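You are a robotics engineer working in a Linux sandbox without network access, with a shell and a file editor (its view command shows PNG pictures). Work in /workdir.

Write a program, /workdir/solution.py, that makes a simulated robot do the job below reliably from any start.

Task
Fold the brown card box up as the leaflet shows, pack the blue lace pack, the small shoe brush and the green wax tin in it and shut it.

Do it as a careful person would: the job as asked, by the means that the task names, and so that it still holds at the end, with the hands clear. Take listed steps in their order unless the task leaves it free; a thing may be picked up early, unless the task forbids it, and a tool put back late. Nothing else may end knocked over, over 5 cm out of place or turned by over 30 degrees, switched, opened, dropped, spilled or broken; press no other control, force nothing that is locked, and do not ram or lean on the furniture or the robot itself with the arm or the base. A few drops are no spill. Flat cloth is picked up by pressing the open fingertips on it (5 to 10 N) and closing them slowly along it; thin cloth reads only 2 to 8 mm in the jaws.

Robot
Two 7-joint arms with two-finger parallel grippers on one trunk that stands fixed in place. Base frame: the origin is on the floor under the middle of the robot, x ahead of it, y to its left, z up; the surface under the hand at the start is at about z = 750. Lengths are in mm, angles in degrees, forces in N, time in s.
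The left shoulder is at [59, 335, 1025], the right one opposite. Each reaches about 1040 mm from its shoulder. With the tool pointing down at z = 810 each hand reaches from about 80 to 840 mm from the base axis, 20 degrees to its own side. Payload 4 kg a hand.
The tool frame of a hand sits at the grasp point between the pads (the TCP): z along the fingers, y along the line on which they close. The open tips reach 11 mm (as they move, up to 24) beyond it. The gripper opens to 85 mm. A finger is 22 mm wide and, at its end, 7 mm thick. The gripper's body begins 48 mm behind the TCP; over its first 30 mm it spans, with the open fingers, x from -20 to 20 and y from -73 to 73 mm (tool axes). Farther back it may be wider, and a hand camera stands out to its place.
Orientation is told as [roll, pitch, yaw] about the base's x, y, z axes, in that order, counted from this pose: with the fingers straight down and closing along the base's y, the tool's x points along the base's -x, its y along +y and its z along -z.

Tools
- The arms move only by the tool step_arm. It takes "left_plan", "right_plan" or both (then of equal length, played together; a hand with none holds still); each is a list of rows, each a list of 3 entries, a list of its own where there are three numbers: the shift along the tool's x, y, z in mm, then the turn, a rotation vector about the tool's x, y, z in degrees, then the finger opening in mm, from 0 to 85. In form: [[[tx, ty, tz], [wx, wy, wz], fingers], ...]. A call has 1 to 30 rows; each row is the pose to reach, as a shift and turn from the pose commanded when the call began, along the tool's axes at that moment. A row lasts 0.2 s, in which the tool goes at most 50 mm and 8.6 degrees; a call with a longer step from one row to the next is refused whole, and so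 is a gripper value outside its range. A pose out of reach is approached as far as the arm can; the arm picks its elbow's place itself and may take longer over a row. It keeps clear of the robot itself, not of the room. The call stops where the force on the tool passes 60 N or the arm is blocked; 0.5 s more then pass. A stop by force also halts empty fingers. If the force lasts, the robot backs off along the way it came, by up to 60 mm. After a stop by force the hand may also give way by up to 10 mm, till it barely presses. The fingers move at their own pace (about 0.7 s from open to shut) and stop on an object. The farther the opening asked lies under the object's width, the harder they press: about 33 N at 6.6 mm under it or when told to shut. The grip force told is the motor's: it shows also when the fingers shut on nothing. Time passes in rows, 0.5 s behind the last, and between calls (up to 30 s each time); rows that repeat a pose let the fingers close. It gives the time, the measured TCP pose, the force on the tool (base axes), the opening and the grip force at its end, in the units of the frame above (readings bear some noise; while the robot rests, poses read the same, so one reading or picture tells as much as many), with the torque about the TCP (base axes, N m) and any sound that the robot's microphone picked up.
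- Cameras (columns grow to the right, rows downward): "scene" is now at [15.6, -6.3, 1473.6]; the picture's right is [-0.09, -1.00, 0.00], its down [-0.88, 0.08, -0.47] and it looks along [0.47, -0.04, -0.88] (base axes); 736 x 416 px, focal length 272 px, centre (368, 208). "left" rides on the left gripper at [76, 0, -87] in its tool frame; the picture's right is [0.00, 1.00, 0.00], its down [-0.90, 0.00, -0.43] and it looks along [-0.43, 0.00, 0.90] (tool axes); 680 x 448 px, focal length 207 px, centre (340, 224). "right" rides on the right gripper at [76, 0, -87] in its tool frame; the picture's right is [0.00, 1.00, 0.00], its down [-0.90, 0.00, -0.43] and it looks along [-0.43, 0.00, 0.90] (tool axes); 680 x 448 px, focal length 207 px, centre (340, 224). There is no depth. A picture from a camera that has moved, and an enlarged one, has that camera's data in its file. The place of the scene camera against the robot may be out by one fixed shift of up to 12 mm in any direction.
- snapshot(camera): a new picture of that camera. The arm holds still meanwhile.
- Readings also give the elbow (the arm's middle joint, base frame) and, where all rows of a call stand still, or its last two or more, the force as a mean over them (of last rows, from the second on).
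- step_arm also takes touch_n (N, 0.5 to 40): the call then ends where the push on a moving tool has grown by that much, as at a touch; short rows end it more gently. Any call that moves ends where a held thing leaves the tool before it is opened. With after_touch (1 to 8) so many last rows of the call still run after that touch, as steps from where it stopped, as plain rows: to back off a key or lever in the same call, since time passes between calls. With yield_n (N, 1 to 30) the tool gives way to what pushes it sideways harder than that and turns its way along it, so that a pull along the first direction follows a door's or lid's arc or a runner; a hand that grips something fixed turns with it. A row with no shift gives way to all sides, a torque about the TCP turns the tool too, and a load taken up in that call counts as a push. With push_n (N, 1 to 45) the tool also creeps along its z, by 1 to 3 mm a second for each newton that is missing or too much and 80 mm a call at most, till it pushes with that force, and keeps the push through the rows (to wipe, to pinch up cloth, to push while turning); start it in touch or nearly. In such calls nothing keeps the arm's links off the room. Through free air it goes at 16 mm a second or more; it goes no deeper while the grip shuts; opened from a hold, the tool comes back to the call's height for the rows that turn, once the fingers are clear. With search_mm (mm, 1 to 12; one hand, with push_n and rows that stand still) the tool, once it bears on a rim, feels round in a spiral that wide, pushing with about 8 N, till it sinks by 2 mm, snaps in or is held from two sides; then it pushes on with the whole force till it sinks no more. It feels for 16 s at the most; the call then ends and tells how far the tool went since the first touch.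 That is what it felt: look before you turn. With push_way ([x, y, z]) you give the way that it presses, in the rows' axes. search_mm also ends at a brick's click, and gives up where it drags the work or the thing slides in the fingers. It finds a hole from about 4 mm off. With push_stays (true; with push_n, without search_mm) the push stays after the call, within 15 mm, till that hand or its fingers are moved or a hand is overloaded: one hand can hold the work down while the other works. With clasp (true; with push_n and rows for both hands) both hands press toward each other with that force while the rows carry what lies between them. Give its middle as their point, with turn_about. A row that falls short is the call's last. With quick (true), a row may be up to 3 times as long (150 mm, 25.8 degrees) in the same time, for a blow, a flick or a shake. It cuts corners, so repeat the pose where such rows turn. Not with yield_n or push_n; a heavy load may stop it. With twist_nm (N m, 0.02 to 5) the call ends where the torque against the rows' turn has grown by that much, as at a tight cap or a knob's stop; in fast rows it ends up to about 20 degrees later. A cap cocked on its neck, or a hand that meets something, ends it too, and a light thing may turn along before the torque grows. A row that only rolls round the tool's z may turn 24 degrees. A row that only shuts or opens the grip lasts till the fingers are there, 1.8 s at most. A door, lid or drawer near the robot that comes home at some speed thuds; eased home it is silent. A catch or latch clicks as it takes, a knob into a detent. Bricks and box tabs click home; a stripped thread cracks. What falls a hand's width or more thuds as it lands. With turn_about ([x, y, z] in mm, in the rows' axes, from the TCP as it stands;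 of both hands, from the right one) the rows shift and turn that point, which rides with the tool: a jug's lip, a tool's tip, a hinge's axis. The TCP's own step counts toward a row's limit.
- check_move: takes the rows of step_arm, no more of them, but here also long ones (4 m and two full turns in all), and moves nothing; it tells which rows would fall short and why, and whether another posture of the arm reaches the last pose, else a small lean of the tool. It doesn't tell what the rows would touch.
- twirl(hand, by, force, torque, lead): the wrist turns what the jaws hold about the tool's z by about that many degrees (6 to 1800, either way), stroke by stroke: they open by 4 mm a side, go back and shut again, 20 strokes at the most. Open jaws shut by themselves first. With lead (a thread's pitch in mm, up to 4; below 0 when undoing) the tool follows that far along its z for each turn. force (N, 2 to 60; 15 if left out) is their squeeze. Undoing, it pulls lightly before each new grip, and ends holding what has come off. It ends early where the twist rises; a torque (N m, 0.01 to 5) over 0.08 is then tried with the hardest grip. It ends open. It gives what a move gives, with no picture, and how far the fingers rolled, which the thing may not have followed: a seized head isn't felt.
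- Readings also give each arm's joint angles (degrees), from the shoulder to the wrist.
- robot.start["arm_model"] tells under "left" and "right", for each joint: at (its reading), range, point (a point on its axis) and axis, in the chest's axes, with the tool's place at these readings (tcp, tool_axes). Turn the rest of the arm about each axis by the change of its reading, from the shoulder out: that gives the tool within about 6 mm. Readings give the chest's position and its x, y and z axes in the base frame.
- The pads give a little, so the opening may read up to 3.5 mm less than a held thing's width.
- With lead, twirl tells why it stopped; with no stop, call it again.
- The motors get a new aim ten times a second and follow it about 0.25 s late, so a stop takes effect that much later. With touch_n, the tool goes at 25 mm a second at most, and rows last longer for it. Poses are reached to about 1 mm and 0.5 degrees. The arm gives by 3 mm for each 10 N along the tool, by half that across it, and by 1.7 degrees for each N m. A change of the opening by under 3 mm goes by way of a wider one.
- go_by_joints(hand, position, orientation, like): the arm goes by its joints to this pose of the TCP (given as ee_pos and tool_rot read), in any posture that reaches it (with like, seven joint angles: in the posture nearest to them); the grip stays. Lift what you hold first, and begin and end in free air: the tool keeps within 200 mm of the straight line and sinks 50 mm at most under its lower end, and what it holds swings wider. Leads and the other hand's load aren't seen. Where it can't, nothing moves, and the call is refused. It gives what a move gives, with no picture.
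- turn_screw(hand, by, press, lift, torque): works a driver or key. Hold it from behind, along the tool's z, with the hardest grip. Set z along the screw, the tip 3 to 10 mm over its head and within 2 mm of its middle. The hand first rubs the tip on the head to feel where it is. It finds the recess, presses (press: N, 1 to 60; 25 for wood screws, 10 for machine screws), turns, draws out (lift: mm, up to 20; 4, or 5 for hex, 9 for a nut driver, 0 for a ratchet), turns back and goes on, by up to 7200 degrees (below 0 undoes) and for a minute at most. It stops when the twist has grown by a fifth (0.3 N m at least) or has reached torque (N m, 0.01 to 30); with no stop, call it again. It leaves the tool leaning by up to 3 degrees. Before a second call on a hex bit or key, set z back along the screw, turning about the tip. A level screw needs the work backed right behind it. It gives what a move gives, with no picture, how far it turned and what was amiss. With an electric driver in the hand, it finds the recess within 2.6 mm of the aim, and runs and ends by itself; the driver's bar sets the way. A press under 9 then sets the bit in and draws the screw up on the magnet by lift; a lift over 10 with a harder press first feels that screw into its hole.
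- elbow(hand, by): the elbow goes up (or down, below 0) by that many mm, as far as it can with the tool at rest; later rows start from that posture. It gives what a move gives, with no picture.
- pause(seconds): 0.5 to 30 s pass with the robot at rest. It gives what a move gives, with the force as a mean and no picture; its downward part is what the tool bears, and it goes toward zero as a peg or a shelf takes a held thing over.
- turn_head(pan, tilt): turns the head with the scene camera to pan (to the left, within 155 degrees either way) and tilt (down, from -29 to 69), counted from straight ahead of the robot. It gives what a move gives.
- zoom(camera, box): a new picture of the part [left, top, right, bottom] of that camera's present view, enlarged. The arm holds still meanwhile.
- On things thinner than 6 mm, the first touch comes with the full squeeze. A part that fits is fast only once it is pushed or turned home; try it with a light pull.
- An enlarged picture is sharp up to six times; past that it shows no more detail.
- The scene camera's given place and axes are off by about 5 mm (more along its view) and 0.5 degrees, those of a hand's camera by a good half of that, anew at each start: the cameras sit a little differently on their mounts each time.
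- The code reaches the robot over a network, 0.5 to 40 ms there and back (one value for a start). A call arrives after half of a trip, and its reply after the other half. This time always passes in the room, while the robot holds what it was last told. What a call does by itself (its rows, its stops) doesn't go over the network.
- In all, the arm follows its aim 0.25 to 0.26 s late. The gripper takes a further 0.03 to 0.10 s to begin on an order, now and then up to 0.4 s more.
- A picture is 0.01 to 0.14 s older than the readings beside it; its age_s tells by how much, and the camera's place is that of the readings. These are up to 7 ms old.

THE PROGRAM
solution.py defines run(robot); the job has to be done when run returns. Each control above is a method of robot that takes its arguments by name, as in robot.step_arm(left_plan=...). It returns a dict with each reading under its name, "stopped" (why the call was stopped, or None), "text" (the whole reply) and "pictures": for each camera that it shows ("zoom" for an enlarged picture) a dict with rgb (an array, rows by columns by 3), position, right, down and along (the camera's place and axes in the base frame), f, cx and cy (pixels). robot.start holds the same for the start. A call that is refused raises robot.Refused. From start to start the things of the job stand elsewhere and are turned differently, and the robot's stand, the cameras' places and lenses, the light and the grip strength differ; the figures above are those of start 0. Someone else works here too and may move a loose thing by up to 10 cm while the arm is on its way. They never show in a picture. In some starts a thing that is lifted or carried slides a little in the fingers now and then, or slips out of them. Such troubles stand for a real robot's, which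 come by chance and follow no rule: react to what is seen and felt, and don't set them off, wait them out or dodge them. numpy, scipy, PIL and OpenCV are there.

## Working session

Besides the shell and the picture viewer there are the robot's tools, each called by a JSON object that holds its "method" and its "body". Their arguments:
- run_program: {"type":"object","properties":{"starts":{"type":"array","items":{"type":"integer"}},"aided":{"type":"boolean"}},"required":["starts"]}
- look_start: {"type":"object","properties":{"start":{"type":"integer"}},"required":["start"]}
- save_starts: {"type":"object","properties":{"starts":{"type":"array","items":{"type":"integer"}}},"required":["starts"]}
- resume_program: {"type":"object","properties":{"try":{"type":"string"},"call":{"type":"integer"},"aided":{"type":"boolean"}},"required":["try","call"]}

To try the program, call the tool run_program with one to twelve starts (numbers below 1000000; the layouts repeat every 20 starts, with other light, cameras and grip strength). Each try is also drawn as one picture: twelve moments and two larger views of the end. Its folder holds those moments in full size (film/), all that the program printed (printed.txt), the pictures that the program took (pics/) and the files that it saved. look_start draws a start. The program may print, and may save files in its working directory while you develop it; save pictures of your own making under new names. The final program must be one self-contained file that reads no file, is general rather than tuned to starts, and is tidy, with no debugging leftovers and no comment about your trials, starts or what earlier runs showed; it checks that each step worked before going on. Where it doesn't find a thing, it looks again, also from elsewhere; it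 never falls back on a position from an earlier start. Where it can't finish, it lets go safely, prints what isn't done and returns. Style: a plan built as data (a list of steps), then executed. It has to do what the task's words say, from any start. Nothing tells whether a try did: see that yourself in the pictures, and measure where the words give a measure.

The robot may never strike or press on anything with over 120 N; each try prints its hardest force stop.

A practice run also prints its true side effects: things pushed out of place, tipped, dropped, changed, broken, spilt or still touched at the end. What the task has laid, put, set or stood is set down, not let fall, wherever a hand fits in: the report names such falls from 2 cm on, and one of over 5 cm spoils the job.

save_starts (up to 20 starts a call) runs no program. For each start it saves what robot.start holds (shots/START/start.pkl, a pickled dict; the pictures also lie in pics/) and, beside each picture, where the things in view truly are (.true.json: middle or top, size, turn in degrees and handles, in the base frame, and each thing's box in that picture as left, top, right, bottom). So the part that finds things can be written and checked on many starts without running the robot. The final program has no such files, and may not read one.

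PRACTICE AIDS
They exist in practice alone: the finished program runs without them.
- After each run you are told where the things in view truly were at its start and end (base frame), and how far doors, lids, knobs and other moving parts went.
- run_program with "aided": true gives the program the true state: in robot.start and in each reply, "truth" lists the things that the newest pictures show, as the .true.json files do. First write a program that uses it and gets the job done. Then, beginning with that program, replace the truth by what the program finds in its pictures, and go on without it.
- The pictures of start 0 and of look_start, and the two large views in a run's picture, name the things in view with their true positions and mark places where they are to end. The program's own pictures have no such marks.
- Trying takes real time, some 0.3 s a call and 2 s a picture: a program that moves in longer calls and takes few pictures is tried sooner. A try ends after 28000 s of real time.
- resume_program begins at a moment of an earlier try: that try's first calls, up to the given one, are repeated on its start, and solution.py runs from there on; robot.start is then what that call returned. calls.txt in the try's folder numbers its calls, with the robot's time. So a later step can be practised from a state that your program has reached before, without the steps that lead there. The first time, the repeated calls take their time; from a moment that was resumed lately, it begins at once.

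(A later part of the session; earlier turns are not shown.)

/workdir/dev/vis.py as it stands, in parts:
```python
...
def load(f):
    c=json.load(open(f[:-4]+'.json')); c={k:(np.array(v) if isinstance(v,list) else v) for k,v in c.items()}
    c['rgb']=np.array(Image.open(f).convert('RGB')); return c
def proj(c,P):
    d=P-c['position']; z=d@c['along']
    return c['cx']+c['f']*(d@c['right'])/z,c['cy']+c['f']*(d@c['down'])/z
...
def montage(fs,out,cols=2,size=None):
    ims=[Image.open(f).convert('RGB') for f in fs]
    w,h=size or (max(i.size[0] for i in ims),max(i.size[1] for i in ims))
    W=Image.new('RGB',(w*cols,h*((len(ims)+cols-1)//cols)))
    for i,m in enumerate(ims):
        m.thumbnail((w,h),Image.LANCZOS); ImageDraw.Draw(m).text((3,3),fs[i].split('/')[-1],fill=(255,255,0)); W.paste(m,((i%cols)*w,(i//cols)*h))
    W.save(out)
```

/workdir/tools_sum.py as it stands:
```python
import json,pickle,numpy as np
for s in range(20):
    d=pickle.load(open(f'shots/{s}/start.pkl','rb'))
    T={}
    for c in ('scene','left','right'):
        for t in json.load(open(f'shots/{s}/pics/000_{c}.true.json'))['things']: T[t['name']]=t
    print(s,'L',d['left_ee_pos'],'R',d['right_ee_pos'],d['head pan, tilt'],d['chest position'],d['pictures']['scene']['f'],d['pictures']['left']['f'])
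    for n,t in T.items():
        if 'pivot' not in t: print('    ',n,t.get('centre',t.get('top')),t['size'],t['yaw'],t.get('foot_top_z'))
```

{"method": "run_program", "body": {"starts": [4]}}

```text
start 4: the program ran to its end; ended at 34 s after 43 calls; force stops 0; side effects: none; picture: runs/014_start4/film.png
truly, at the start (base frame, mm): brown card box middle [326.0, -141.0, 751.0], turned 173.0 degrees; blue lace pack middle [246.0, 98.0, 759.0], turned 113.0 degrees; brown card box inside top [326.0, -142.0, 753.0], turned 173.0 degrees; small shoe brush middle [328.0, 203.0, 760.0], turned -164.0 degrees; green wax tin middle [476.0, 186.0, 760.0], turned -77.0 degrees; brown card box left front ear middle [448.0, -53.0, 751.0], turned to -0.0 degrees (shut 90.0, open 0.0); brown card box left side middle [436.0, -154.0, 751.0], turned to 0.0 degrees (shut 90.0, open 0.0); leaflet middle [685.0, -54.0, 883.0], turned -92.0 degrees; brown card box front wall middle [338.0, -41.0, 751.0], turned to -0.0 degrees (shut 90.0, open 0.0); brown card box wall top middle [342.0, -14.0, 751.0], turned to -0.0 degrees (shut 90.0, open 0.0); brown card box left back ear middle [423.0, -254.0, 751.0], turned to 0.0 degrees (shut 90.0, open 0.0); brown card box inner wall middle [345.0, 13.0, 751.0], turned to 0.0 degrees (shut 90.0, open 0.0); brown card box back wall middle [314.0, -241.0, 751.0], turned to -0.0 degrees (shut 90.0, open 0.0); brown card box right front ear middle [229.0, -25.0, 751.0], turned to -0.0 degrees (shut 90.0, open 0.0); brown card box right side middle [216.0, -127.0, 751.0], turned to 0.0 degrees (shut 90.0, open 0.0); brown card box left lid wing middle [401.0, -351.0, 751.0], turned to 0.0 degrees (shut 90.0, open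 0.0)
truly, at the end (base frame, mm): brown card box middle [326.0, -141.0, 751.0], turned 173.0 degrees; blue lace pack middle [246.0, 98.0, 759.0], turned 113.0 degrees; brown card box inside top [326.0, -142.0, 753.0], turned 173.0 degrees; small shoe brush middle [328.0, 203.0, 760.0], turned -164.0 degrees; green wax tin middle [476.0, 186.0, 760.0], turned -77.0 degrees; brown card box left front ear middle [448.0, -53.0, 751.0], turned to -0.0 degrees (shut 90.0, open 0.0); brown card box left side middle [436.0, -154.0, 751.0], turned to 0.0 degrees (shut 90.0, open 0.0); brown card box front wall middle [338.0, -41.0, 751.0], turned to -0.0 degrees (shut 90.0, open 0.0); brown card box wall top middle [342.0, -14.0, 751.0], turned to -0.0 degrees (shut 90.0, open 0.0); brown card box inner wall middle [345.0, 13.0, 751.0], turned to 0.0 degrees (shut 90.0, open 0.0); brown card box left back ear middle [423.0, -254.0, 751.0], turned to 0.0 degrees (shut 90.0, open 0.0); leaflet middle [685.0, -54.0, 883.0], turned -92.0 degrees; brown card box back wall middle [314.0, -241.0, 751.0], turned to -0.0 degrees (shut 90.0, open 0.0); brown card box right front ear middle [229.0, -25.0, 751.0], turned to -0.0 degrees (shut 90.0, open 0.0); brown card box right side middle [216.0, -127.0, 751.0], turned to 0.0 degrees (shut 90.0, open 0.0); brown card box left lid wing middle [401.0, -351.0, 751.0], turned to 0.0 degrees (shut 90.0, open 0.0)
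truly, parts that move: brown card box left front ear turns from 90 (shut) to 0 (open) degrees: -0 at the start, -0 to -0 on the way, -0 at the end; brown card box left side turns from 90 (shut) to 0 (open) degrees: 0 at the start, 0 to 0 on the way, 0 at the end; brown card box front wall turns from 90 (shut) to 0 (open) degrees: -0 at the start, -0 to -0 on the way, -0 at the end; brown card box wall top turns from 90 (shut) to 0 (open) degrees: -0 at the start, -0 to -0 on the way, -0 at the end; brown card box left back ear turns from 90 (shut) to 0 (open) degrees: 0 at the start, 0 to 0 on the way, 0 at the end; brown card box inner wall turns from 90 (shut) to 0 (open) degrees: 0 at the start, 0 to 0 on the way, 0 at the end; brown card box back wall turns from 90 (shut) to 0 (open) degrees: -0 at the start, -0 to -0 on the way, -0 at the end; brown card box right front ear turns from 90 (shut) to 0 (open) degrees: -0 at the start, -0 to -0 on the way, -0 at the end
```

```bash
cd /workdir/runs; d=$(ls -d * | tail -1); cat $d/log.txt; ls $d/pics/*png | xargs -n1 basename | tr '\n' ' '
```

```text
left (200, -100, 0) every row is in reach
left (200, -100, -8) every row is in reach
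left (200, -100, -20) every row is in reach
left (180, -100, 0) every row is in reach
left (180, -100, -8) every row is in reach
left (180, -100, -20) every row is in reach
left (160, -100, 0) every row is in reach
left (160, -100, -8) left hand would fall short: row 1 (row 1: the arm would meet the robot's body; short by 4.0 mm and 0.0 degrees; no clear posture reaches the last pose from here)
left (160, -100, -20) left hand would fall short: row 1 (row 1: the arm would meet the robot's body; short by 15.0 mm and 0.0 degrees; no clear posture reaches the last pose from here)
left (140, -100, 0) every row is in reach
left (140, -100, -8) left hand would fall short: row 1 (row 1: the arm would meet the robot's body; short by 5.0 mm and 0.0 degrees; no clear posture reaches the last pose from here)
left (140, -100, -20) left hand would fall short: row 1 (row 1: the arm would meet the robot's body; short by 22.0 mm and 0.0 degrees; no clear posture reaches the last pose from here)
dict_keys(['stopped', 'text', 'every row is in reach', 'pictures'])
0 0 [450.1, -100.1, 900.3] [90.0, 0.0, 0.1]
0 -90 [450.0, -100.3, 899.8] [1.3, 89.9, -88.8]
40 -90 [450.0, -100.3, 899.8] [5.1, 89.9, -85.0]
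85 -90 [450.0, -100.3, 899.8] [4.6, 89.9, -85.5]
000_left.png 000_right.png 000_scene.png 002_left.png 003_scene.png 018_left.png 023_scene.png 024_scene.png 025_zoom.png 027_scene.png 028_zoom.png 030_scene.png 031_zoom.png 033_scene.png 034_zoom.png 039_zoom.png 042_zoom.png 044_zoom.png 046_zoom.png 
```

```bash
cd /workdir; cat dev/lib.py; ls runs; ls dev
```

```text
import numpy as np, json, pickle, math
from scipy.spatial.transform import Rotation as Rot
R0=np.diag([-1.,1.,-1.])
_log=open('log.txt','w')
def log(*a):
    print(*a,file=_log,flush=True)
def V(*a): return np.array(a,float)
def unit(v): v=np.asarray(v,float); return v/np.linalg.norm(v)
def rot(axis,deg): return Rot.from_rotvec(unit(axis)*math.radians(deg)).as_matrix()
def rpy2R(rpy): return Rot.from_euler('xyz',rpy,degrees=True).as_matrix()@R0
def R2rpy(R): return Rot.from_matrix(R@R0.T).as_euler('xyz',degrees=True)
def ori(yaw=0,lean=0,toward=0):
    "hand turned by yaw, its body leaning by lean toward the bearing toward"
    t=math.radians(toward)
    return rot((-math.sin(t),math.cos(t),0),lean)@rot((0,0,1),yaw)@R0
def reach(w): return 11+math.sqrt(57.5**2-(37-(85-w)/2)**2)-44
def f1(v): return '['+' '.join('%.1f'%x for x in v)+']'
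def f0(v): return '['+' '.join('%.0f'%x for x in v)+']'
SHORT={'back wall':'BW','left side':'SF','right side':'SN','left back ear':'EbF','right back ear':'EbN','left front ear':'EfF','right front ear':'EfN','front wall':'FW','wall top':'WT','inner wall':'IW','lid':'LID','lid flap':'FL','left lid wing':'WF','right lid wing':'WN'}
class Rig:
    def __init__(s,robot):
        s.robot=robot; s.r=robot.start; s.cmd={}; s.w={}; s.T={}; s.n=0
        for h in ('left','right'):
            s.sync(h); s.w[h]=min(85,s.r[h+'_width'])
        s.take(s.r)
        s.O=V(0,0,0); s.Q=np.eye(3)
    def take(s,r):
        s.r=r
        s.fresh={t['name']:t for t in r.get('truth',[])}
        s.T.update(s.fresh)
        if r.get('stopped'): log('   stopped:',r['stopped'][11:60])
        for l in r['text'].split('\n'):
            if 'sound' in l or 'heard' in l: log('   ',l)
        return r
    def call(s,name,**k):
        s.n+=1
        r=getattr(s.robot,name)(**k)
        if 'left_ee_pos' in r: s.take(r)
        elif 'truth' in r:
            s.fresh={t['name']:t for t in r['truth']}; s.T.update(s.fresh)
        return r
    def meas(s,h): return V(*s.r[h+'_ee_pos']),rpy2R(s.r[h+'_tool_rot'])
    def sync(s,h): s.cmd[h]=s.meas(h)
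    def frame_truth(s):
        t=s.T['brown card box']; s.O=V(t['centre'][0],t['centre'][1],750)
        P=[(s.T['brown card box '+n]['pivot'],s.T['brown card box '+n]['axis']) for n in ('front wall','back wall') if 'brown card box '+n in s.fresh]
        s.yaw=(t['yaw']-180+180)%360-180; s.Q=rot((0,0,1),s.yaw)
    def tip(s,h,measured=True):
        p,R=s.meas(h) if measured else s.cmd[h]
        return s.Q.T@(p+R[:,2]*24.2-s.O)
    def force(s,h): return s.Q.T@V(*s.r[h+'_wrist_force'])
    def state(s,tag=''):
        a=' '.join('%s=%.0f'%(v,s.fresh['brown card box '+k]['now']) for k,v in SHORT.items() if 'brown card box '+k in s.fresh and abs(s.fresh['brown card box '+k]['now'])>0.6)
        b=s.fresh.get('brown card box')
        bs='' if not b else 'box%s y%.0f t%.0f'%(f1(s.Q.T@(V(*b['centre'])-s.O)),(b['yaw']-180-s.yaw+180)%360-180,b['tilt'])
        log('#%d %s t=%.1f L%s F%s w%.0f R%s F%s w%.1f/%.0f | %s | %s'%(s.n,tag,s.r['time'],f1(s.tip('left')),f0(s.force('left')),s.r['left_width'],f1(s.tip('right')),f1(s.force('right')),s.r['right_width'],s.r['right_grasp_force'],a,bs))
    def pose(s,tip,R,w=None,at=(0,0,24.2)):
        "box-frame place of the tool point at -> base pose"
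        Rb=s.Q@R
        return (s.O+s.Q@V(*tip)-Rb@V(*at),Rb,w)
    def dense(s,h,way,step,turn):
        p,R=s.cmd[h]; w=s.w[h]; out=[]
        for (p1,R1,w1) in way:
            w1=w if w1 is None else w1
            rv=Rot.from_matrix(R.T@R1).as_rotvec()
            a,b=p+R[:,2]*24.2,p1+R1[:,2]*24.2
            n=max(1,math.ceil(np.linalg.norm(p1-p)/step-1e-6),math.ceil(np.degrees(np.linalg.norm(rv))/turn-1e-6))
            for i in range(1,n+1):
                Ri=R@Rot.from_rotvec(rv*i/n).as_matrix()
                out.append((a+(b-a)*i/n-Ri[:,2]*24.2,Ri,w1))
            p,R,w=p1,R1,w1
        return out
    def go(s,left=None,right=None,step=35,turn=8,hold=0,free=False,**kw):
        P={h:s.dense(h,way if isinstance(way,list) else [way],step,turn) for h,way in (('left',left),('right',right)) if way is not None}
        n=max(len(v) for v in P.values())+hold
        for v in P.values(): v+= [v[-1]]*(n-len(v))
        for k in range(0,n,30):
            a={}
            for h,v in P.items():
                p0,Rc=s.cmd[h]
                a[h+'_plan']=[[(Rc.T@(p-p0)).tolist(),np.degrees(Rot.from_matrix(Rc.T@R).as_rotvec()).tolist(),float(w)] for p,R,w in v[k:k+30]]
            r=s.call('step_arm',**a,**kw)
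            for h,v in P.items():
                seg=v[k:k+30]; p,R,w=seg[-1]; m=s.meas(h)[0]; Rc=s.cmd[h][1]
                if r.get('stopped'):
                    pts=[s.cmd[h]]+[q[:2] for q in seg]; best=None
                    for (a0,Ra),(a1,Rb) in zip(pts,pts[1:]):
                        d=a1-a0; t=np.clip((m-a0)@d/max(d@d,1e-9),0,1); e=np.linalg.norm(a0+t*d-m)
                        if best is None or e<best[0]: best=(e,a0+t*d,Ra@Rot.from_rotvec(t*Rot.from_matrix(Ra.T@Rb).as_rotvec()).as_matrix())
                    p,R=best[1:] if best[0]<3 else s.meas(h)
                if 'push_n' in kw:
                    u=Rc@V(*kw.get('push_way',(0,0,1))); p=p+u*((m-p)@u+kw['push_n']*(0.15+0.15*(u@Rc[:,2])**2))
                s.cmd[h]=(p,R); s.w[h]=w
                if 'yield_n' in kw: s.sync(h)
                e=m-s.cmd[h][0]
                if np.linalg.norm(e)>14 and np.linalg.norm(s.r[h+'_wrist_force'])<10:
                    log('   !! short',h,f1(e),s.r[h+'_joint angles'],[l for l in r['text'].split('\n') if not l.startswith(('left_','right_','chest','head','time'))]); s.sync(h)
                elif np.linalg.norm(e)>1.5 and np.linalg.norm(s.r[h+'_wrist_force'])<1.8 and not r.get('stopped') and free:
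                    log('   resync',h,f1(e)); s.cmd[h]=(m,R)
            if r.get('stopped'): break
        return r
    def way(s,h,d): return (s.cmd[h][1].T@s.Q@unit(d)).tolist()
    def boxnow(s):
        return s.Q.T@(V(*s.T['brown card box']['centre'])-s.O)
    def shot(s,cam='scene'):
        return s.call('snapshot',camera=cam)['pictures'][cam]
    def view(s,at=(0,0,20),size=200,cam='scene'):
        "zoom on a box-frame point"
        c=s.cams[cam] if cam=='scene' and hasattr(s,'cams') else s.shot(cam)
        if cam=='scene': s.cams={'scene':c}
        d=s.O+s.Q@V(*at)-c['position']; z=d@c['along']
        u,v=c['cx']+c['f']*(d@c['right'])/z,c['cy']+c['f']*(d@c['down'])/z
        H,W=c['rgb'].shape[:2]; hh=c['f']*size/z/2; hw=hh*W/H
        box=[int(max(0,u-hw)),int(max(0,v-hh)),int(min(W,u+hw)),int(min(H,v+hh))]
        return s.call('zoom',camera=cam,box=box)['pictures']['zoom']
002_start0
003_start0
004_start0
005_start0
006_start0
007_start0
008_start0
009_start0
010_start0
011_start0
012_start0
013_start0
014_start4
e1.py
lib.py
mk.sh
vis.py
```

```bash
cd /workdir; python3 tools_sum.py; cat dev/vis.py; cat dev/mk.sh
```

```text
0 L [471.2, 270.1, 1001.8] R [509.4, -188.8, 1012.9] [-5.0, 61.8] [-0.0, 0.0, 1024.8] 271.9 206.9
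     brown card box [478.0, -141.0, 751.0] [173.0, 153.0, 3.0] 169.0 [750.0, 753.0]
     blue lace pack [572.0, 273.0, 759.0] [80.0, 40.0, 19.0] 110.0 [750.0, 769.0]
     brown card box inside [478.0, -143.0, 753.0] [146.0, 116.0] 169.0 None
     small shoe brush [479.0, 139.0, 760.0] [85.0, 28.0, 21.0] -42.0 [750.0, 771.0]
     green wax tin [315.0, 201.0, 760.0] [52.0, 52.0, 20.0] 30.0 [750.0, 770.0]
1 L [485.6, 244.0, 1046.0] R [522.0, -149.5, 998.8] [6.2, 60.6] [0.0, -0.1, 1025.0] 310.9 206.9
     brown card box [466.0, -100.0, 751.0] [173.0, 153.0, 3.0] 150.0 [750.0, 753.0]
     blue lace pack [318.0, 229.0, 759.0] [80.0, 40.0, 19.0] -52.0 [750.0, 769.0]
     brown card box inside [466.0, -101.0, 753.0] [146.0, 116.0] 150.0 None
     small shoe brush [498.0, 230.0, 760.0] [85.0, 28.0, 21.0] 121.0 [750.0, 771.0]
     green wax tin [478.0, 127.0, 760.0] [52.0, 52.0, 20.0] 99.0 [750.0, 770.0]
     leaflet [739.0, -49.0, 883.0] [420.0, 193.0, 265.0] -88.0 [750.0, 1015.0]
2 L [509.5, 365.6, 1005.4] R [531.7, -111.2, 1024.8] [7.5, 59.0] [-0.2, -0.0, 1024.8] 283.8 206.9
     brown card box [470.0, -48.0, 751.0] [173.0, 153.0, 3.0] -178.0 [750.0, 753.0]
     blue lace pack [302.0, 95.0, 759.0] [80.0, 40.0, 19.0] 40.0 [750.0, 769.0]
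     brown card box inside [470.0, -49.0, 753.0] [146.0, 116.0] -178.0 None
     small shoe brush [445.0, 271.0, 760.0] [85.0, 28.0, 21.0] -145.0 [750.0, 771.0]
     green wax tin [633.0, 155.0, 760.0] [52.0, 52.0, 20.0] 45.0 [750.0, 770.0]
     leaflet [791.0, -177.0, 883.0] [420.0, 193.0, 265.0] -92.0 [750.0, 1015.0]
3 L [418.9, 189.8, 1068.1] R [443.5, -121.8, 1059.2] [-24.5, 68.8] [-0.1, -0.1, 1024.7] 260.4 206.9
     brown card box [473.0, -114.0, 751.0] [173.0, 153.0, 3.0] -180.0 [750.0, 753.0]
     blue lace pack [308.0, 67.0, 759.0] [80.0, 40.0, 19.0] -61.0 [750.0, 769.0]
     brown card box inside [473.0, -116.0, 753.0] [146.0, 116.0] -180.0 None
     small shoe brush [642.0, 154.0, 760.0] [85.0, 28.0, 21.0] 157.0 [750.0, 771.0]
     green wax tin [464.0, 183.0, 760.0] [52.0, 52.0, 20.0] -89.0 [750.0, 770.0]
4 L [418.6, 190.1, 1075.6] R [448.4, -102.0, 1091.0] [-21.6, 68.8] [-0.1, 0.0, 1024.8] 329.0 206.9
     brown card box [326.0, -141.0, 751.0] [173.0, 153.0, 3.0] 173.0 [750.0, 753.0]
     blue lace pack [246.0, 98.0, 759.0] [80.0, 40.0, 19.0] 113.0 [750.0, 769.0]
     brown card box inside [326.0, -142.0, 753.0] [146.0, 116.0] 173.0 None
     small shoe brush [328.0, 203.0, 760.0] [85.0, 28.0, 21.0] -164.0 [750.0, 771.0]
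     green wax tin [476.0, 186.0, 760.0] [52.0, 52.0, 20.0] -77.0 [750.0, 770.0]
     leaflet [685.0, -54.0, 883.0] [420.0, 193.0, 265.0] -92.0 [750.0, 1015.0]
5 L [486.0, 243.7, 990.4] R [514.9, -173.5, 1001.6] [-4.5, 59.0] [-0.1, -0.0, 1024.9] 312.7 206.9
     brown card box [463.0, -118.0, 751.0] [173.0, 153.0, 3.0] -168.0 [750.0, 753.0]
     blue lace pack [364.0, 143.0, 759.0] [80.0, 40.0, 19.0] 27.0 [750.0, 769.0]
     brown card box inside [463.0, -120.0, 753.0] [146.0, 116.0] -168.0 None
     small shoe brush [474.0, 212.0, 760.0] [85.0, 28.0, 21.0] 108.0 [750.0, 771.0]
     green wax tin [684.0, 172.0, 760.0] [52.0, 52.0, 20.0] 104.0 [750.0, 770.0]
6 L [474.0, 265.4, 1089.2] R [516.1, -170.0, 1012.1] [3.1, 59.9] [0.0, 0.1, 1024.7] 281.2 206.9
     brown card box [379.0, -95.0, 751.0] [173.0, 153.0, 3.0] -148.0 [750.0, 753.0]
     blue lace pack [467.0, 269.0, 759.0] [80.0, 40.0, 19.0] -88.0 [750.0, 769.0]
     brown card box inside [380.0, -96.0, 753.0] [146.0, 116.0] -148.0 None
     small shoe brush [576.0, 180.0, 760.0] [85.0, 28.0, 21.0] 27.0 [750.0, 771.0]
     green wax tin [555.0, 285.0, 760.0] [52.0, 52.0, 20.0] -43.0 [750.0, 770.0]
     leaflet [714.0, -126.0, 883.0] [420.0, 193.0, 265.0] -79.0 [750.0, 1015.0]
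7 L [484.8, 245.6, 1072.1] R [525.1, -139.7, 1034.6] [32.7, 68.8] [-0.0, -0.0, 1024.7] 265.4 206.9
     brown card box [373.0, -41.0, 751.0] [173.0, 153.0, 3.0] -172.0 [750.0, 753.0]
     blue lace pack [424.0, 238.0, 759.0] [80.0, 40.0, 19.0] 87.0 [750.0, 769.0]
     brown card box inside [374.0, -42.0, 753.0] [146.0, 116.0] -172.0 None
     small shoe brush [587.0, 202.0, 760.0] [85.0, 28.0, 21.0] 87.0 [750.0, 771.0]
     green wax tin [629.0, 86.0, 760.0] [52.0, 52.0, 20.0] -162.0 [750.0, 770.0]
     leaflet [712.0, -223.0, 883.0] [420.0, 193.0, 265.0] -103.0 [750.0, 1015.0]
8 L [470.7, 271.5, 1056.7] R [514.8, -173.2, 1017.6] [-4.5, 64.5] [-0.0, 0.1, 1024.6] 249.2 206.9
     brown card box [451.0, -60.0, 751.0] [173.0, 153.0, 3.0] -179.0 [750.0, 753.0]
     blue lace pack [413.0, 253.0, 759.0] [80.0, 40.0, 19.0] 87.0 [750.0, 769.0]
     brown card box inside [451.0, -62.0, 753.0] [146.0, 116.0] -179.0 None
     small shoe brush [543.0, 218.0, 760.0] [85.0, 28.0, 21.0] -24.0 [750.0, 771.0]
     green wax tin [257.0, 79.0, 760.0] [52.0, 52.0, 20.0] 103.0 [750.0, 770.0]
     leaflet [721.0, -65.0, 883.0] [420.0, 193.0, 265.0] -82.0 [750.0, 1015.0]
9 L [481.2, 252.4, 1073.2] R [414.5, -198.7, 1081.9] [7.2, 57.7] [-0.0, -0.1, 1024.9] 300.3 206.9
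     brown card box [470.0, -149.0, 751.0] [173.0, 153.0, 3.0] 154.0 [750.0, 753.0]
     blue lace pack [423.0, 227.0, 759.0] [80.0, 40.0, 19.0] 5.0 [750.0, 769.0]
     brown card box inside [469.0, -151.0, 753.0] [146.0, 116.0] 154.0 None
     small shoe brush [503.0, 166.0, 760.0] [85.0, 28.0, 21.0] -179.0 [750.0, 771.0]
     green wax tin [631.0, 212.0, 760.0] [52.0, 52.0, 20.0] 164.0 [750.0, 770.0]
10 L [438.5, 320.8, 1086.0] R [376.1, -4.7, 1032.2] [11.7, 59.4] [0.1, -0.0, 1024.7] 286.8 206.9
     brown card box [396.0, -54.0, 751.0] [173.0, 153.0, 3.0] -162.0 [750.0, 753.0]
     blue lace pack [295.0, 223.0, 759.0] [80.0, 40.0, 19.0] -127.0 [750.0, 769.0]
     brown card box inside [396.0, -55.0, 753.0] [146.0, 116.0] -162.0 None
     small shoe brush [424.0, 278.0, 760.0] [85.0, 28.0, 21.0] 52.0 [750.0, 771.0]
     green wax tin [581.0, 261.0, 760.0] [52.0, 52.0, 20.0] -177.0 [750.0, 770.0]
11 L [517.0, 355.0, 1024.5] R [446.7, -109.5, 1067.8] [7.4, 61.2] [0.1, -0.0, 1024.7] 272.0 206.9
     brown card box [367.0, -48.0, 751.0] [173.0, 153.0, 3.0] 170.0 [750.0, 753.0]
     blue lace pack [336.0, 278.0, 759.0] [80.0, 40.0, 19.0] -133.0 [750.0, 769.0]
     brown card box inside [367.0, -50.0, 753.0] [146.0, 116.0] 170.0 None
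     small shoe brush [441.0, 290.0, 760.0] [85.0, 28.0, 21.0] 68.0 [750.0, 771.0]
     green wax tin [547.0, 185.0, 760.0] [52.0, 52.0, 20.0] -114.0 [750.0, 770.0]
     leaflet [675.0, -150.0, 883.0] [420.0, 193.0, 265.0] -91.0 [750.0, 1015.0]
12 L [445.9, 310.5, 1079.8] R [447.3, -106.6, 1086.6] [21.1, 58.8] [0.2, -0.1, 1024.9] 250.7 206.9
     brown card box [523.0, -67.0, 751.0] [173.0, 153.0, 3.0] -172.0 [750.0, 753.0]
     blue lace pack [353.0, 296.0, 759.0] [80.0, 40.0, 19.0] 119.0 [750.0, 769.0]
     brown card box inside [523.0, -69.0, 753.0] [146.0, 116.0] -172.0 None
     small shoe brush [410.0, 142.0, 760.0] [85.0, 28.0, 21.0] -7.0 [750.0, 771.0]
     green wax tin [518.0, 276.0, 760.0] [52.0, 52.0, 20.0] 62.0 [750.0, 770.0]
13 L [477.2, 260.2, 1000.8] R [487.5, -240.3, 1013.8] [-3.6, 59.4] [-0.0, -0.1, 1024.8] 329.4 206.9
     brown card box [457.0, -134.0, 751.0] [173.0, 153.0, 3.0] 134.0 [750.0, 753.0]
     blue lace pack [392.0, 86.0, 759.0] [80.0, 40.0, 19.0] -172.0 [750.0, 769.0]
     brown card box inside [455.0, -135.0, 753.0] [146.0, 116.0] 134.0 None
     small shoe brush [427.0, 232.0, 760.0] [85.0, 28.0, 21.0] -120.0 [750.0, 771.0]
     green wax tin [520.0, 91.0, 760.0] [52.0, 52.0, 20.0] -97.0 [750.0, 770.0]
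     leaflet [756.0, -187.0, 883.0] [420.0, 193.0, 265.0] -93.0 [750.0, 1015.0]
14 L [523.5, 345.0, 1039.5] R [451.1, -89.1, 1053.8] [18.4, 61.4] [0.0, 0.1, 1024.9] 279.5 206.9
     brown card box [423.0, -54.0, 751.0] [173.0, 153.0, 3.0] -166.0 [750.0, 753.0]
     blue lace pack [461.0, 252.0, 759.0] [80.0, 40.0, 19.0] 20.0 [750.0, 769.0]
     brown card box inside [423.0, -56.0, 753.0] [146.0, 116.0] -166.0 None
     small shoe brush [485.0, 340.0, 760.0] [85.0, 28.0, 21.0] 137.0 [750.0, 771.0]
     green wax tin [588.0, 132.0, 760.0] [52.0, 52.0, 20.0] 80.0 [750.0, 770.0]
15 L [481.7, 251.3, 1076.1] R [444.4, -117.5, 1067.7] [6.9, 58.7] [-0.1, 0.0, 1024.8] 309.9 206.9
     brown card box [425.0, -105.0, 751.0] [173.0, 153.0, 3.0] 155.0 [750.0, 753.0]
     blue lace pack [421.0, 231.0, 759.0] [80.0, 40.0, 19.0] -81.0 [750.0, 769.0]
     brown card box inside [425.0, -107.0, 753.0] [146.0, 116.0] 155.0 None
     small shoe brush [489.0, 144.0, 760.0] [85.0, 28.0, 21.0] 90.0 [750.0, 771.0]
     green wax tin [605.0, 139.0, 760.0] [52.0, 52.0, 20.0] 0.0 [750.0, 770.0]
16 L [477.7, 259.0, 1060.2] R [532.3, -109.6, 994.4] [3.0, 59.1] [-0.1, 0.1, 1024.6] 304.7 206.9
     brown card box [436.0, -103.0, 751.0] [173.0, 153.0, 3.0] 150.0 [750.0, 753.0]
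     blue lace pack [352.0, 171.0, 759.0] [80.0, 40.0, 19.0] -145.0 [750.0, 769.0]
     brown card box inside [435.0, -105.0, 753.0] [146.0, 116.0] 150.0 None
     small shoe brush [558.0, 254.0, 760.0] [85.0, 28.0, 21.0] -159.0 [750.0, 771.0]
     green wax tin [468.0, 153.0, 760.0] [52.0, 52.0, 20.0] 162.0 [750.0, 770.0]
     leaflet [762.0, -210.0, 883.0] [420.0, 193.0, 265.0] -85.0 [750.0, 1015.0]
17 L [488.8, 238.2, 1035.8] R [512.7, -180.3, 1022.2] [11.0, 58.3] [-0.0, -0.1, 1024.9] 266.1 206.9
     brown card box [443.0, -96.0, 751.0] [173.0, 153.0, 3.0] 157.0 [750.0, 753.0]
     blue lace pack [425.0, 358.0, 759.0] [80.0, 40.0, 19.0] -126.0 [750.0, 769.0]
     brown card box inside [442.0, -97.0, 753.0] [146.0, 116.0] 157.0 None
     small shoe brush [385.0, 160.0, 760.0] [85.0, 28.0, 21.0] -179.0 [750.0, 771.0]
     green wax tin [581.0, 169.0, 760.0] [52.0, 52.0, 20.0] 143.0 [750.0, 770.0]
     leaflet [716.0, -145.0, 883.0] [420.0, 193.0, 265.0] -100.0 [750.0, 1015.0]
18 L [445.5, 311.1, 1072.4] R [524.0, -142.7, 1026.3] [11.8, 57.9] [0.3, -0.0, 1024.8] 295.1 206.9
     brown card box [424.0, -24.0, 751.0] [173.0, 153.0, 3.0] 157.0 [750.0, 753.0]
     blue lace pack [472.0, 258.0, 759.0] [80.0, 40.0, 19.0] -44.0 [750.0, 769.0]
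     brown card box inside [424.0, -26.0, 753.0] [146.0, 116.0] 157.0 None
     small shoe brush [329.0, 233.0, 760.0] [85.0, 28.0, 21.0] 139.0 [750.0, 771.0]
     green wax tin [624.0, 203.0, 760.0] [52.0, 52.0, 20.0] -164.0 [750.0, 770.0]
     leaflet [747.0, -145.0, 883.0] [420.0, 193.0, 265.0] -96.0 [750.0, 1015.0]
19 L [416.3, 433.2, 1091.5] R [376.3, 1.7, 987.2] [43.3, 65.9] [0.0, 0.0, 1024.9] 320.4 206.9
     brown card box [345.0, 40.0, 751.0] [173.0, 153.0, 3.0] -174.0 [750.0, 753.0]
     blue lace pack [588.0, 339.0, 759.0] [80.0, 40.0, 19.0] 80.0 [750.0, 769.0]
     brown card box inside [345.0, 39.0, 753.0] [146.0, 116.0] -174.0 None
     small shoe brush [451.0, 329.0, 760.0] [85.0, 28.0, 21.0] -86.0 [750.0, 771.0]
     green wax tin [347.0, 337.0, 760.0] [52.0, 52.0, 20.0] 41.0 [750.0, 770.0]
import numpy as np, json, cv2, math, glob
from PIL import Image, ImageDraw
def load(f):
    c=json.load(open(f[:-4]+'.json')); c={k:(np.array(v) if isinstance(v,list) else v) for k,v in c.items()}
    c['rgb']=np.array(Image.open(f).convert('RGB')); return c
def proj(c,P):
    d=P-c['position']; z=d@c['along']
    return c['cx']+c['f']*(d@c['right'])/z,c['cy']+c['f']*(d@c['down'])/z
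def rect(c,O,yaw,ar,br,s,z=753):
    "rows: a descending, cols: b descending"
    a=np.arange(ar[1],ar[0],-1/s); b=np.arange(br[1],br[0],-1/s)
    B,A=np.meshgrid(b,a); t=math.radians(yaw)
    P=np.stack([O[0]+A*math.cos(t)-B*math.sin(t),O[1]+A*math.sin(t)+B*math.cos(t),np.full_like(A,z)],-1)
    u,v=proj(c,P)
    return cv2.remap(c['rgb'],(u-.5).astype('f4'),(v-.5).astype('f4'),cv2.INTER_LINEAR)
def montage(fs,out,cols=2,size=None):
    ims=[Image.open(f).convert('RGB') for f in fs]
    w,h=size or (max(i.size[0] for i in ims),max(i.size[1] for i in ims))
    W=Image.new('RGB',(w*cols,h*((len(ims)+cols-1)//cols)))
    for i,m in enumerate(ims):
        m.thumbnail((w,h),Image.LANCZOS); ImageDraw.Draw(m).text((3,3),fs[i].split('/')[-1],fill=(255,255,0)); W.paste(m,((i%cols)*w,(i//cols)*h))
    W.save(out)
#!/bin/bash
cd /workdir/dev; cat lib.py "$@" > ../solution.py; python3 -m py_compile ../solution.py && echo ok
```

```bash
cd /workdir; ls runs/014_start4/pics | tr '\n' ' '; cd dev; python3 -c "
from vis import *
d='../runs/014_start4/pics/'
montage([d+x+'_zoom.png' for x in ['039','042','044','046']],'../tmp/m1.png',2,(680,448))
montage([d+x+'_zoom.png' for x in ['025','028','031','034']],'../tmp/m2.png',2,(736,416))
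"
```

```text
000_left.json 000_left.png 000_right.json 000_right.png 000_scene.json 000_scene.png 002_left.json 002_left.png 003_scene.json 003_scene.png 018_left.json 018_left.png 023_scene.json 023_scene.png 024_scene.json 024_scene.png 025_zoom.json 025_zoom.png 027_scene.json 027_scene.png 028_zoom.json 028_zoom.png 030_scene.json 030_scene.png 031_zoom.json 031_zoom.png 033_scene.json 033_scene.png 034_zoom.json 034_zoom.png 039_zoom.json 039_zoom.png 042_zoom.json 042_zoom.png 044_zoom.json 044_zoom.png 046_zoom.json 046_zoom.png 
```

View /workdir/tmp/m1.png

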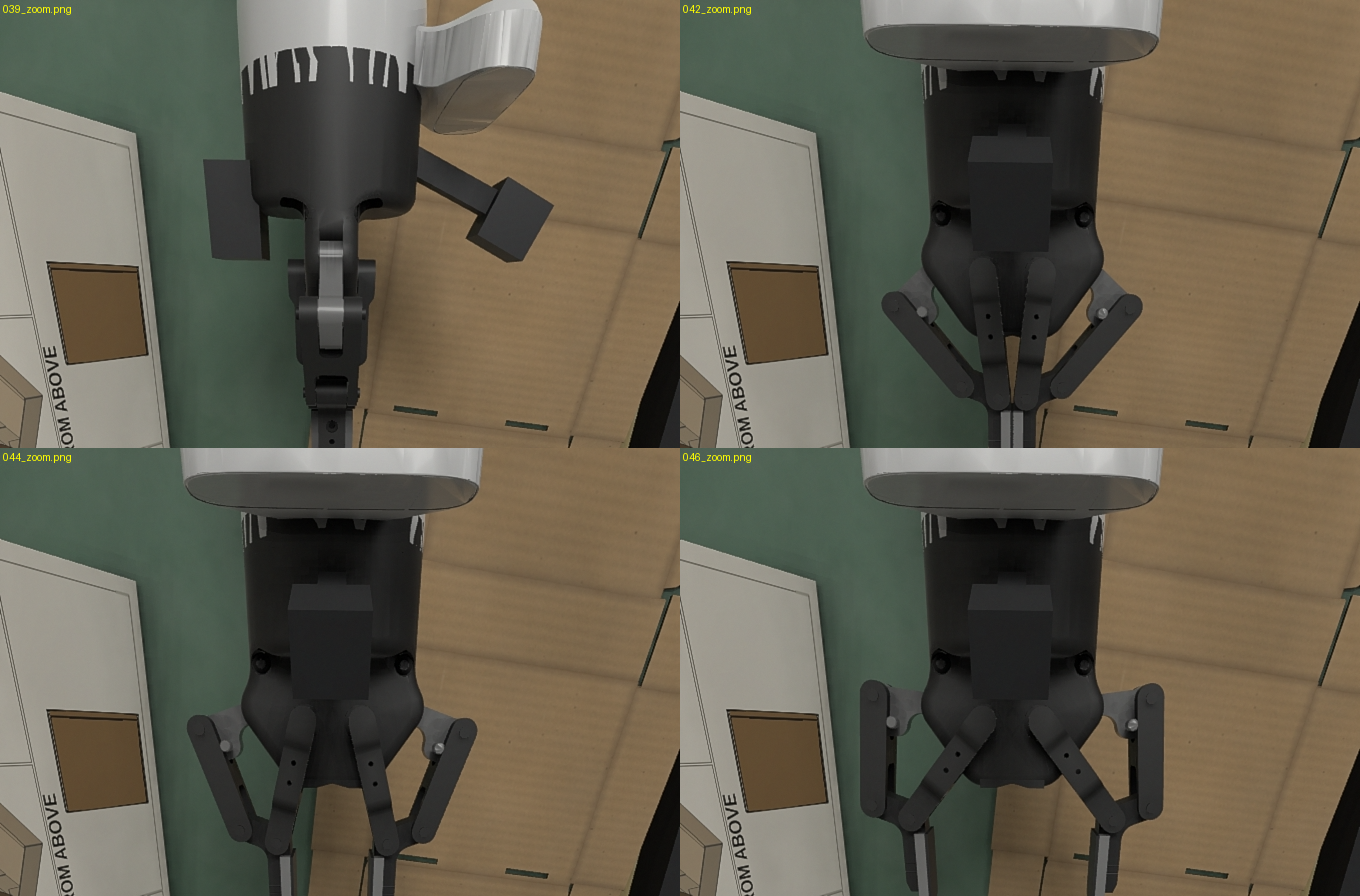

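View /workdir/tmp/m2.png

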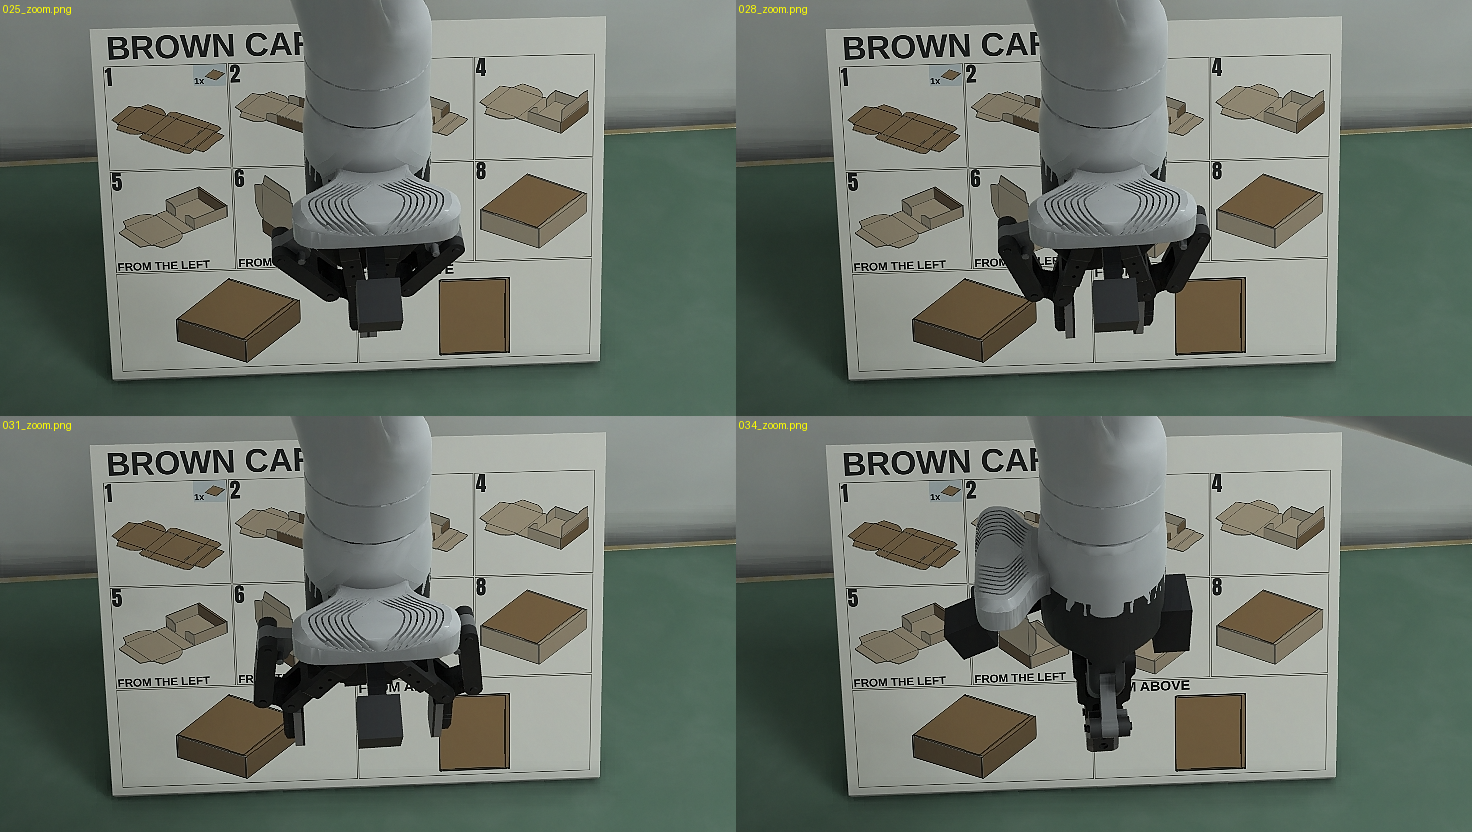

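View /workdir/start0/pics/000_scene.png

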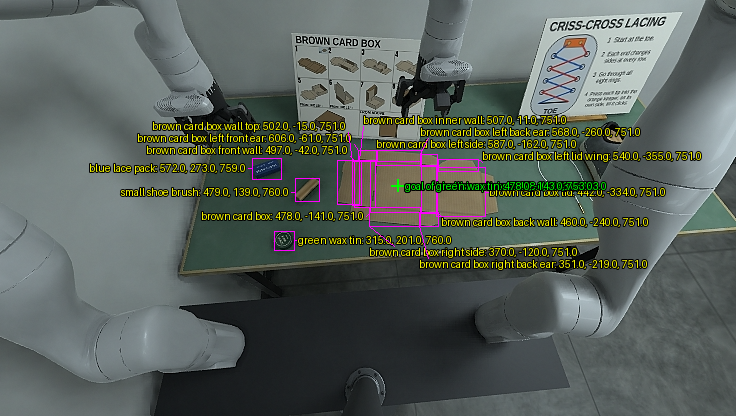

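```bash
cd /workdir/dev; cat > /tmp/g.py <<'E'
import sys; sys.path.insert(0,'/workdir/dev')
from vis import *
d='/workdir/runs/014_start4/pics/'
outs=[]
for n in ['039','042','044','046']:
    c=load(d+n+'_zoom.png')
    print(n,c['position'],c['along'])
    s=3
    ys=np.arange(-300,-70,1/s); xs=np.arange(350,550,1/s)
    X,Y=np.meshgrid(xs,ys)
    P=np.stack([X,Y,np.full_like(X,900)],-1)
    u,v=proj(c,P)
    im=cv2.remap(c['rgb'],(u-.5).astype('f4'),(v-.5).astype('f4'),cv2.INTER_LINEAR)
    im=np.clip(im.astype(float)*1.7,0,255).astype('u1')
    for x in range(350,551,20):
        cv2.line(im,((x-350)*s,0),((x-350)*s,im.shape[0]),(255,255,0) if x==450 else (0,160,255),1); cv2.putText(im,str(x-450),((x-350)*s+2,12),0,.4,(255,0,0),1)
    for y in range(-300,-69,20):
        cv2.line(im,(0,(y+300)*s),(im.shape[1],(y+300)*s),(255,255,0) if y==-100 else (0,160,255),1); cv2.putText(im,str(y+100),(2,(y+300)*s-2),0,.4,(255,0,0),1)
    outs.append(im)
Image.fromarray(np.vstack([np.hstack(outs[:2]),np.hstack(outs[2:])])).save('/workdir/tmp/m1.png')
E
python3 /tmp/g.py
```

```text
039 [ 449.6 -175.9 1165.8] [-0.0043  0.4307 -0.9025]
042 [ 449.6 -175.8 1165.7] [-0.0043  0.4307 -0.9025]
044 [ 449.7 -175.8 1165.7] [-0.0044  0.4307 -0.9025]
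046 [ 449.6 -175.8 1165.7] [-0.0044  0.4307 -0.9025]
```

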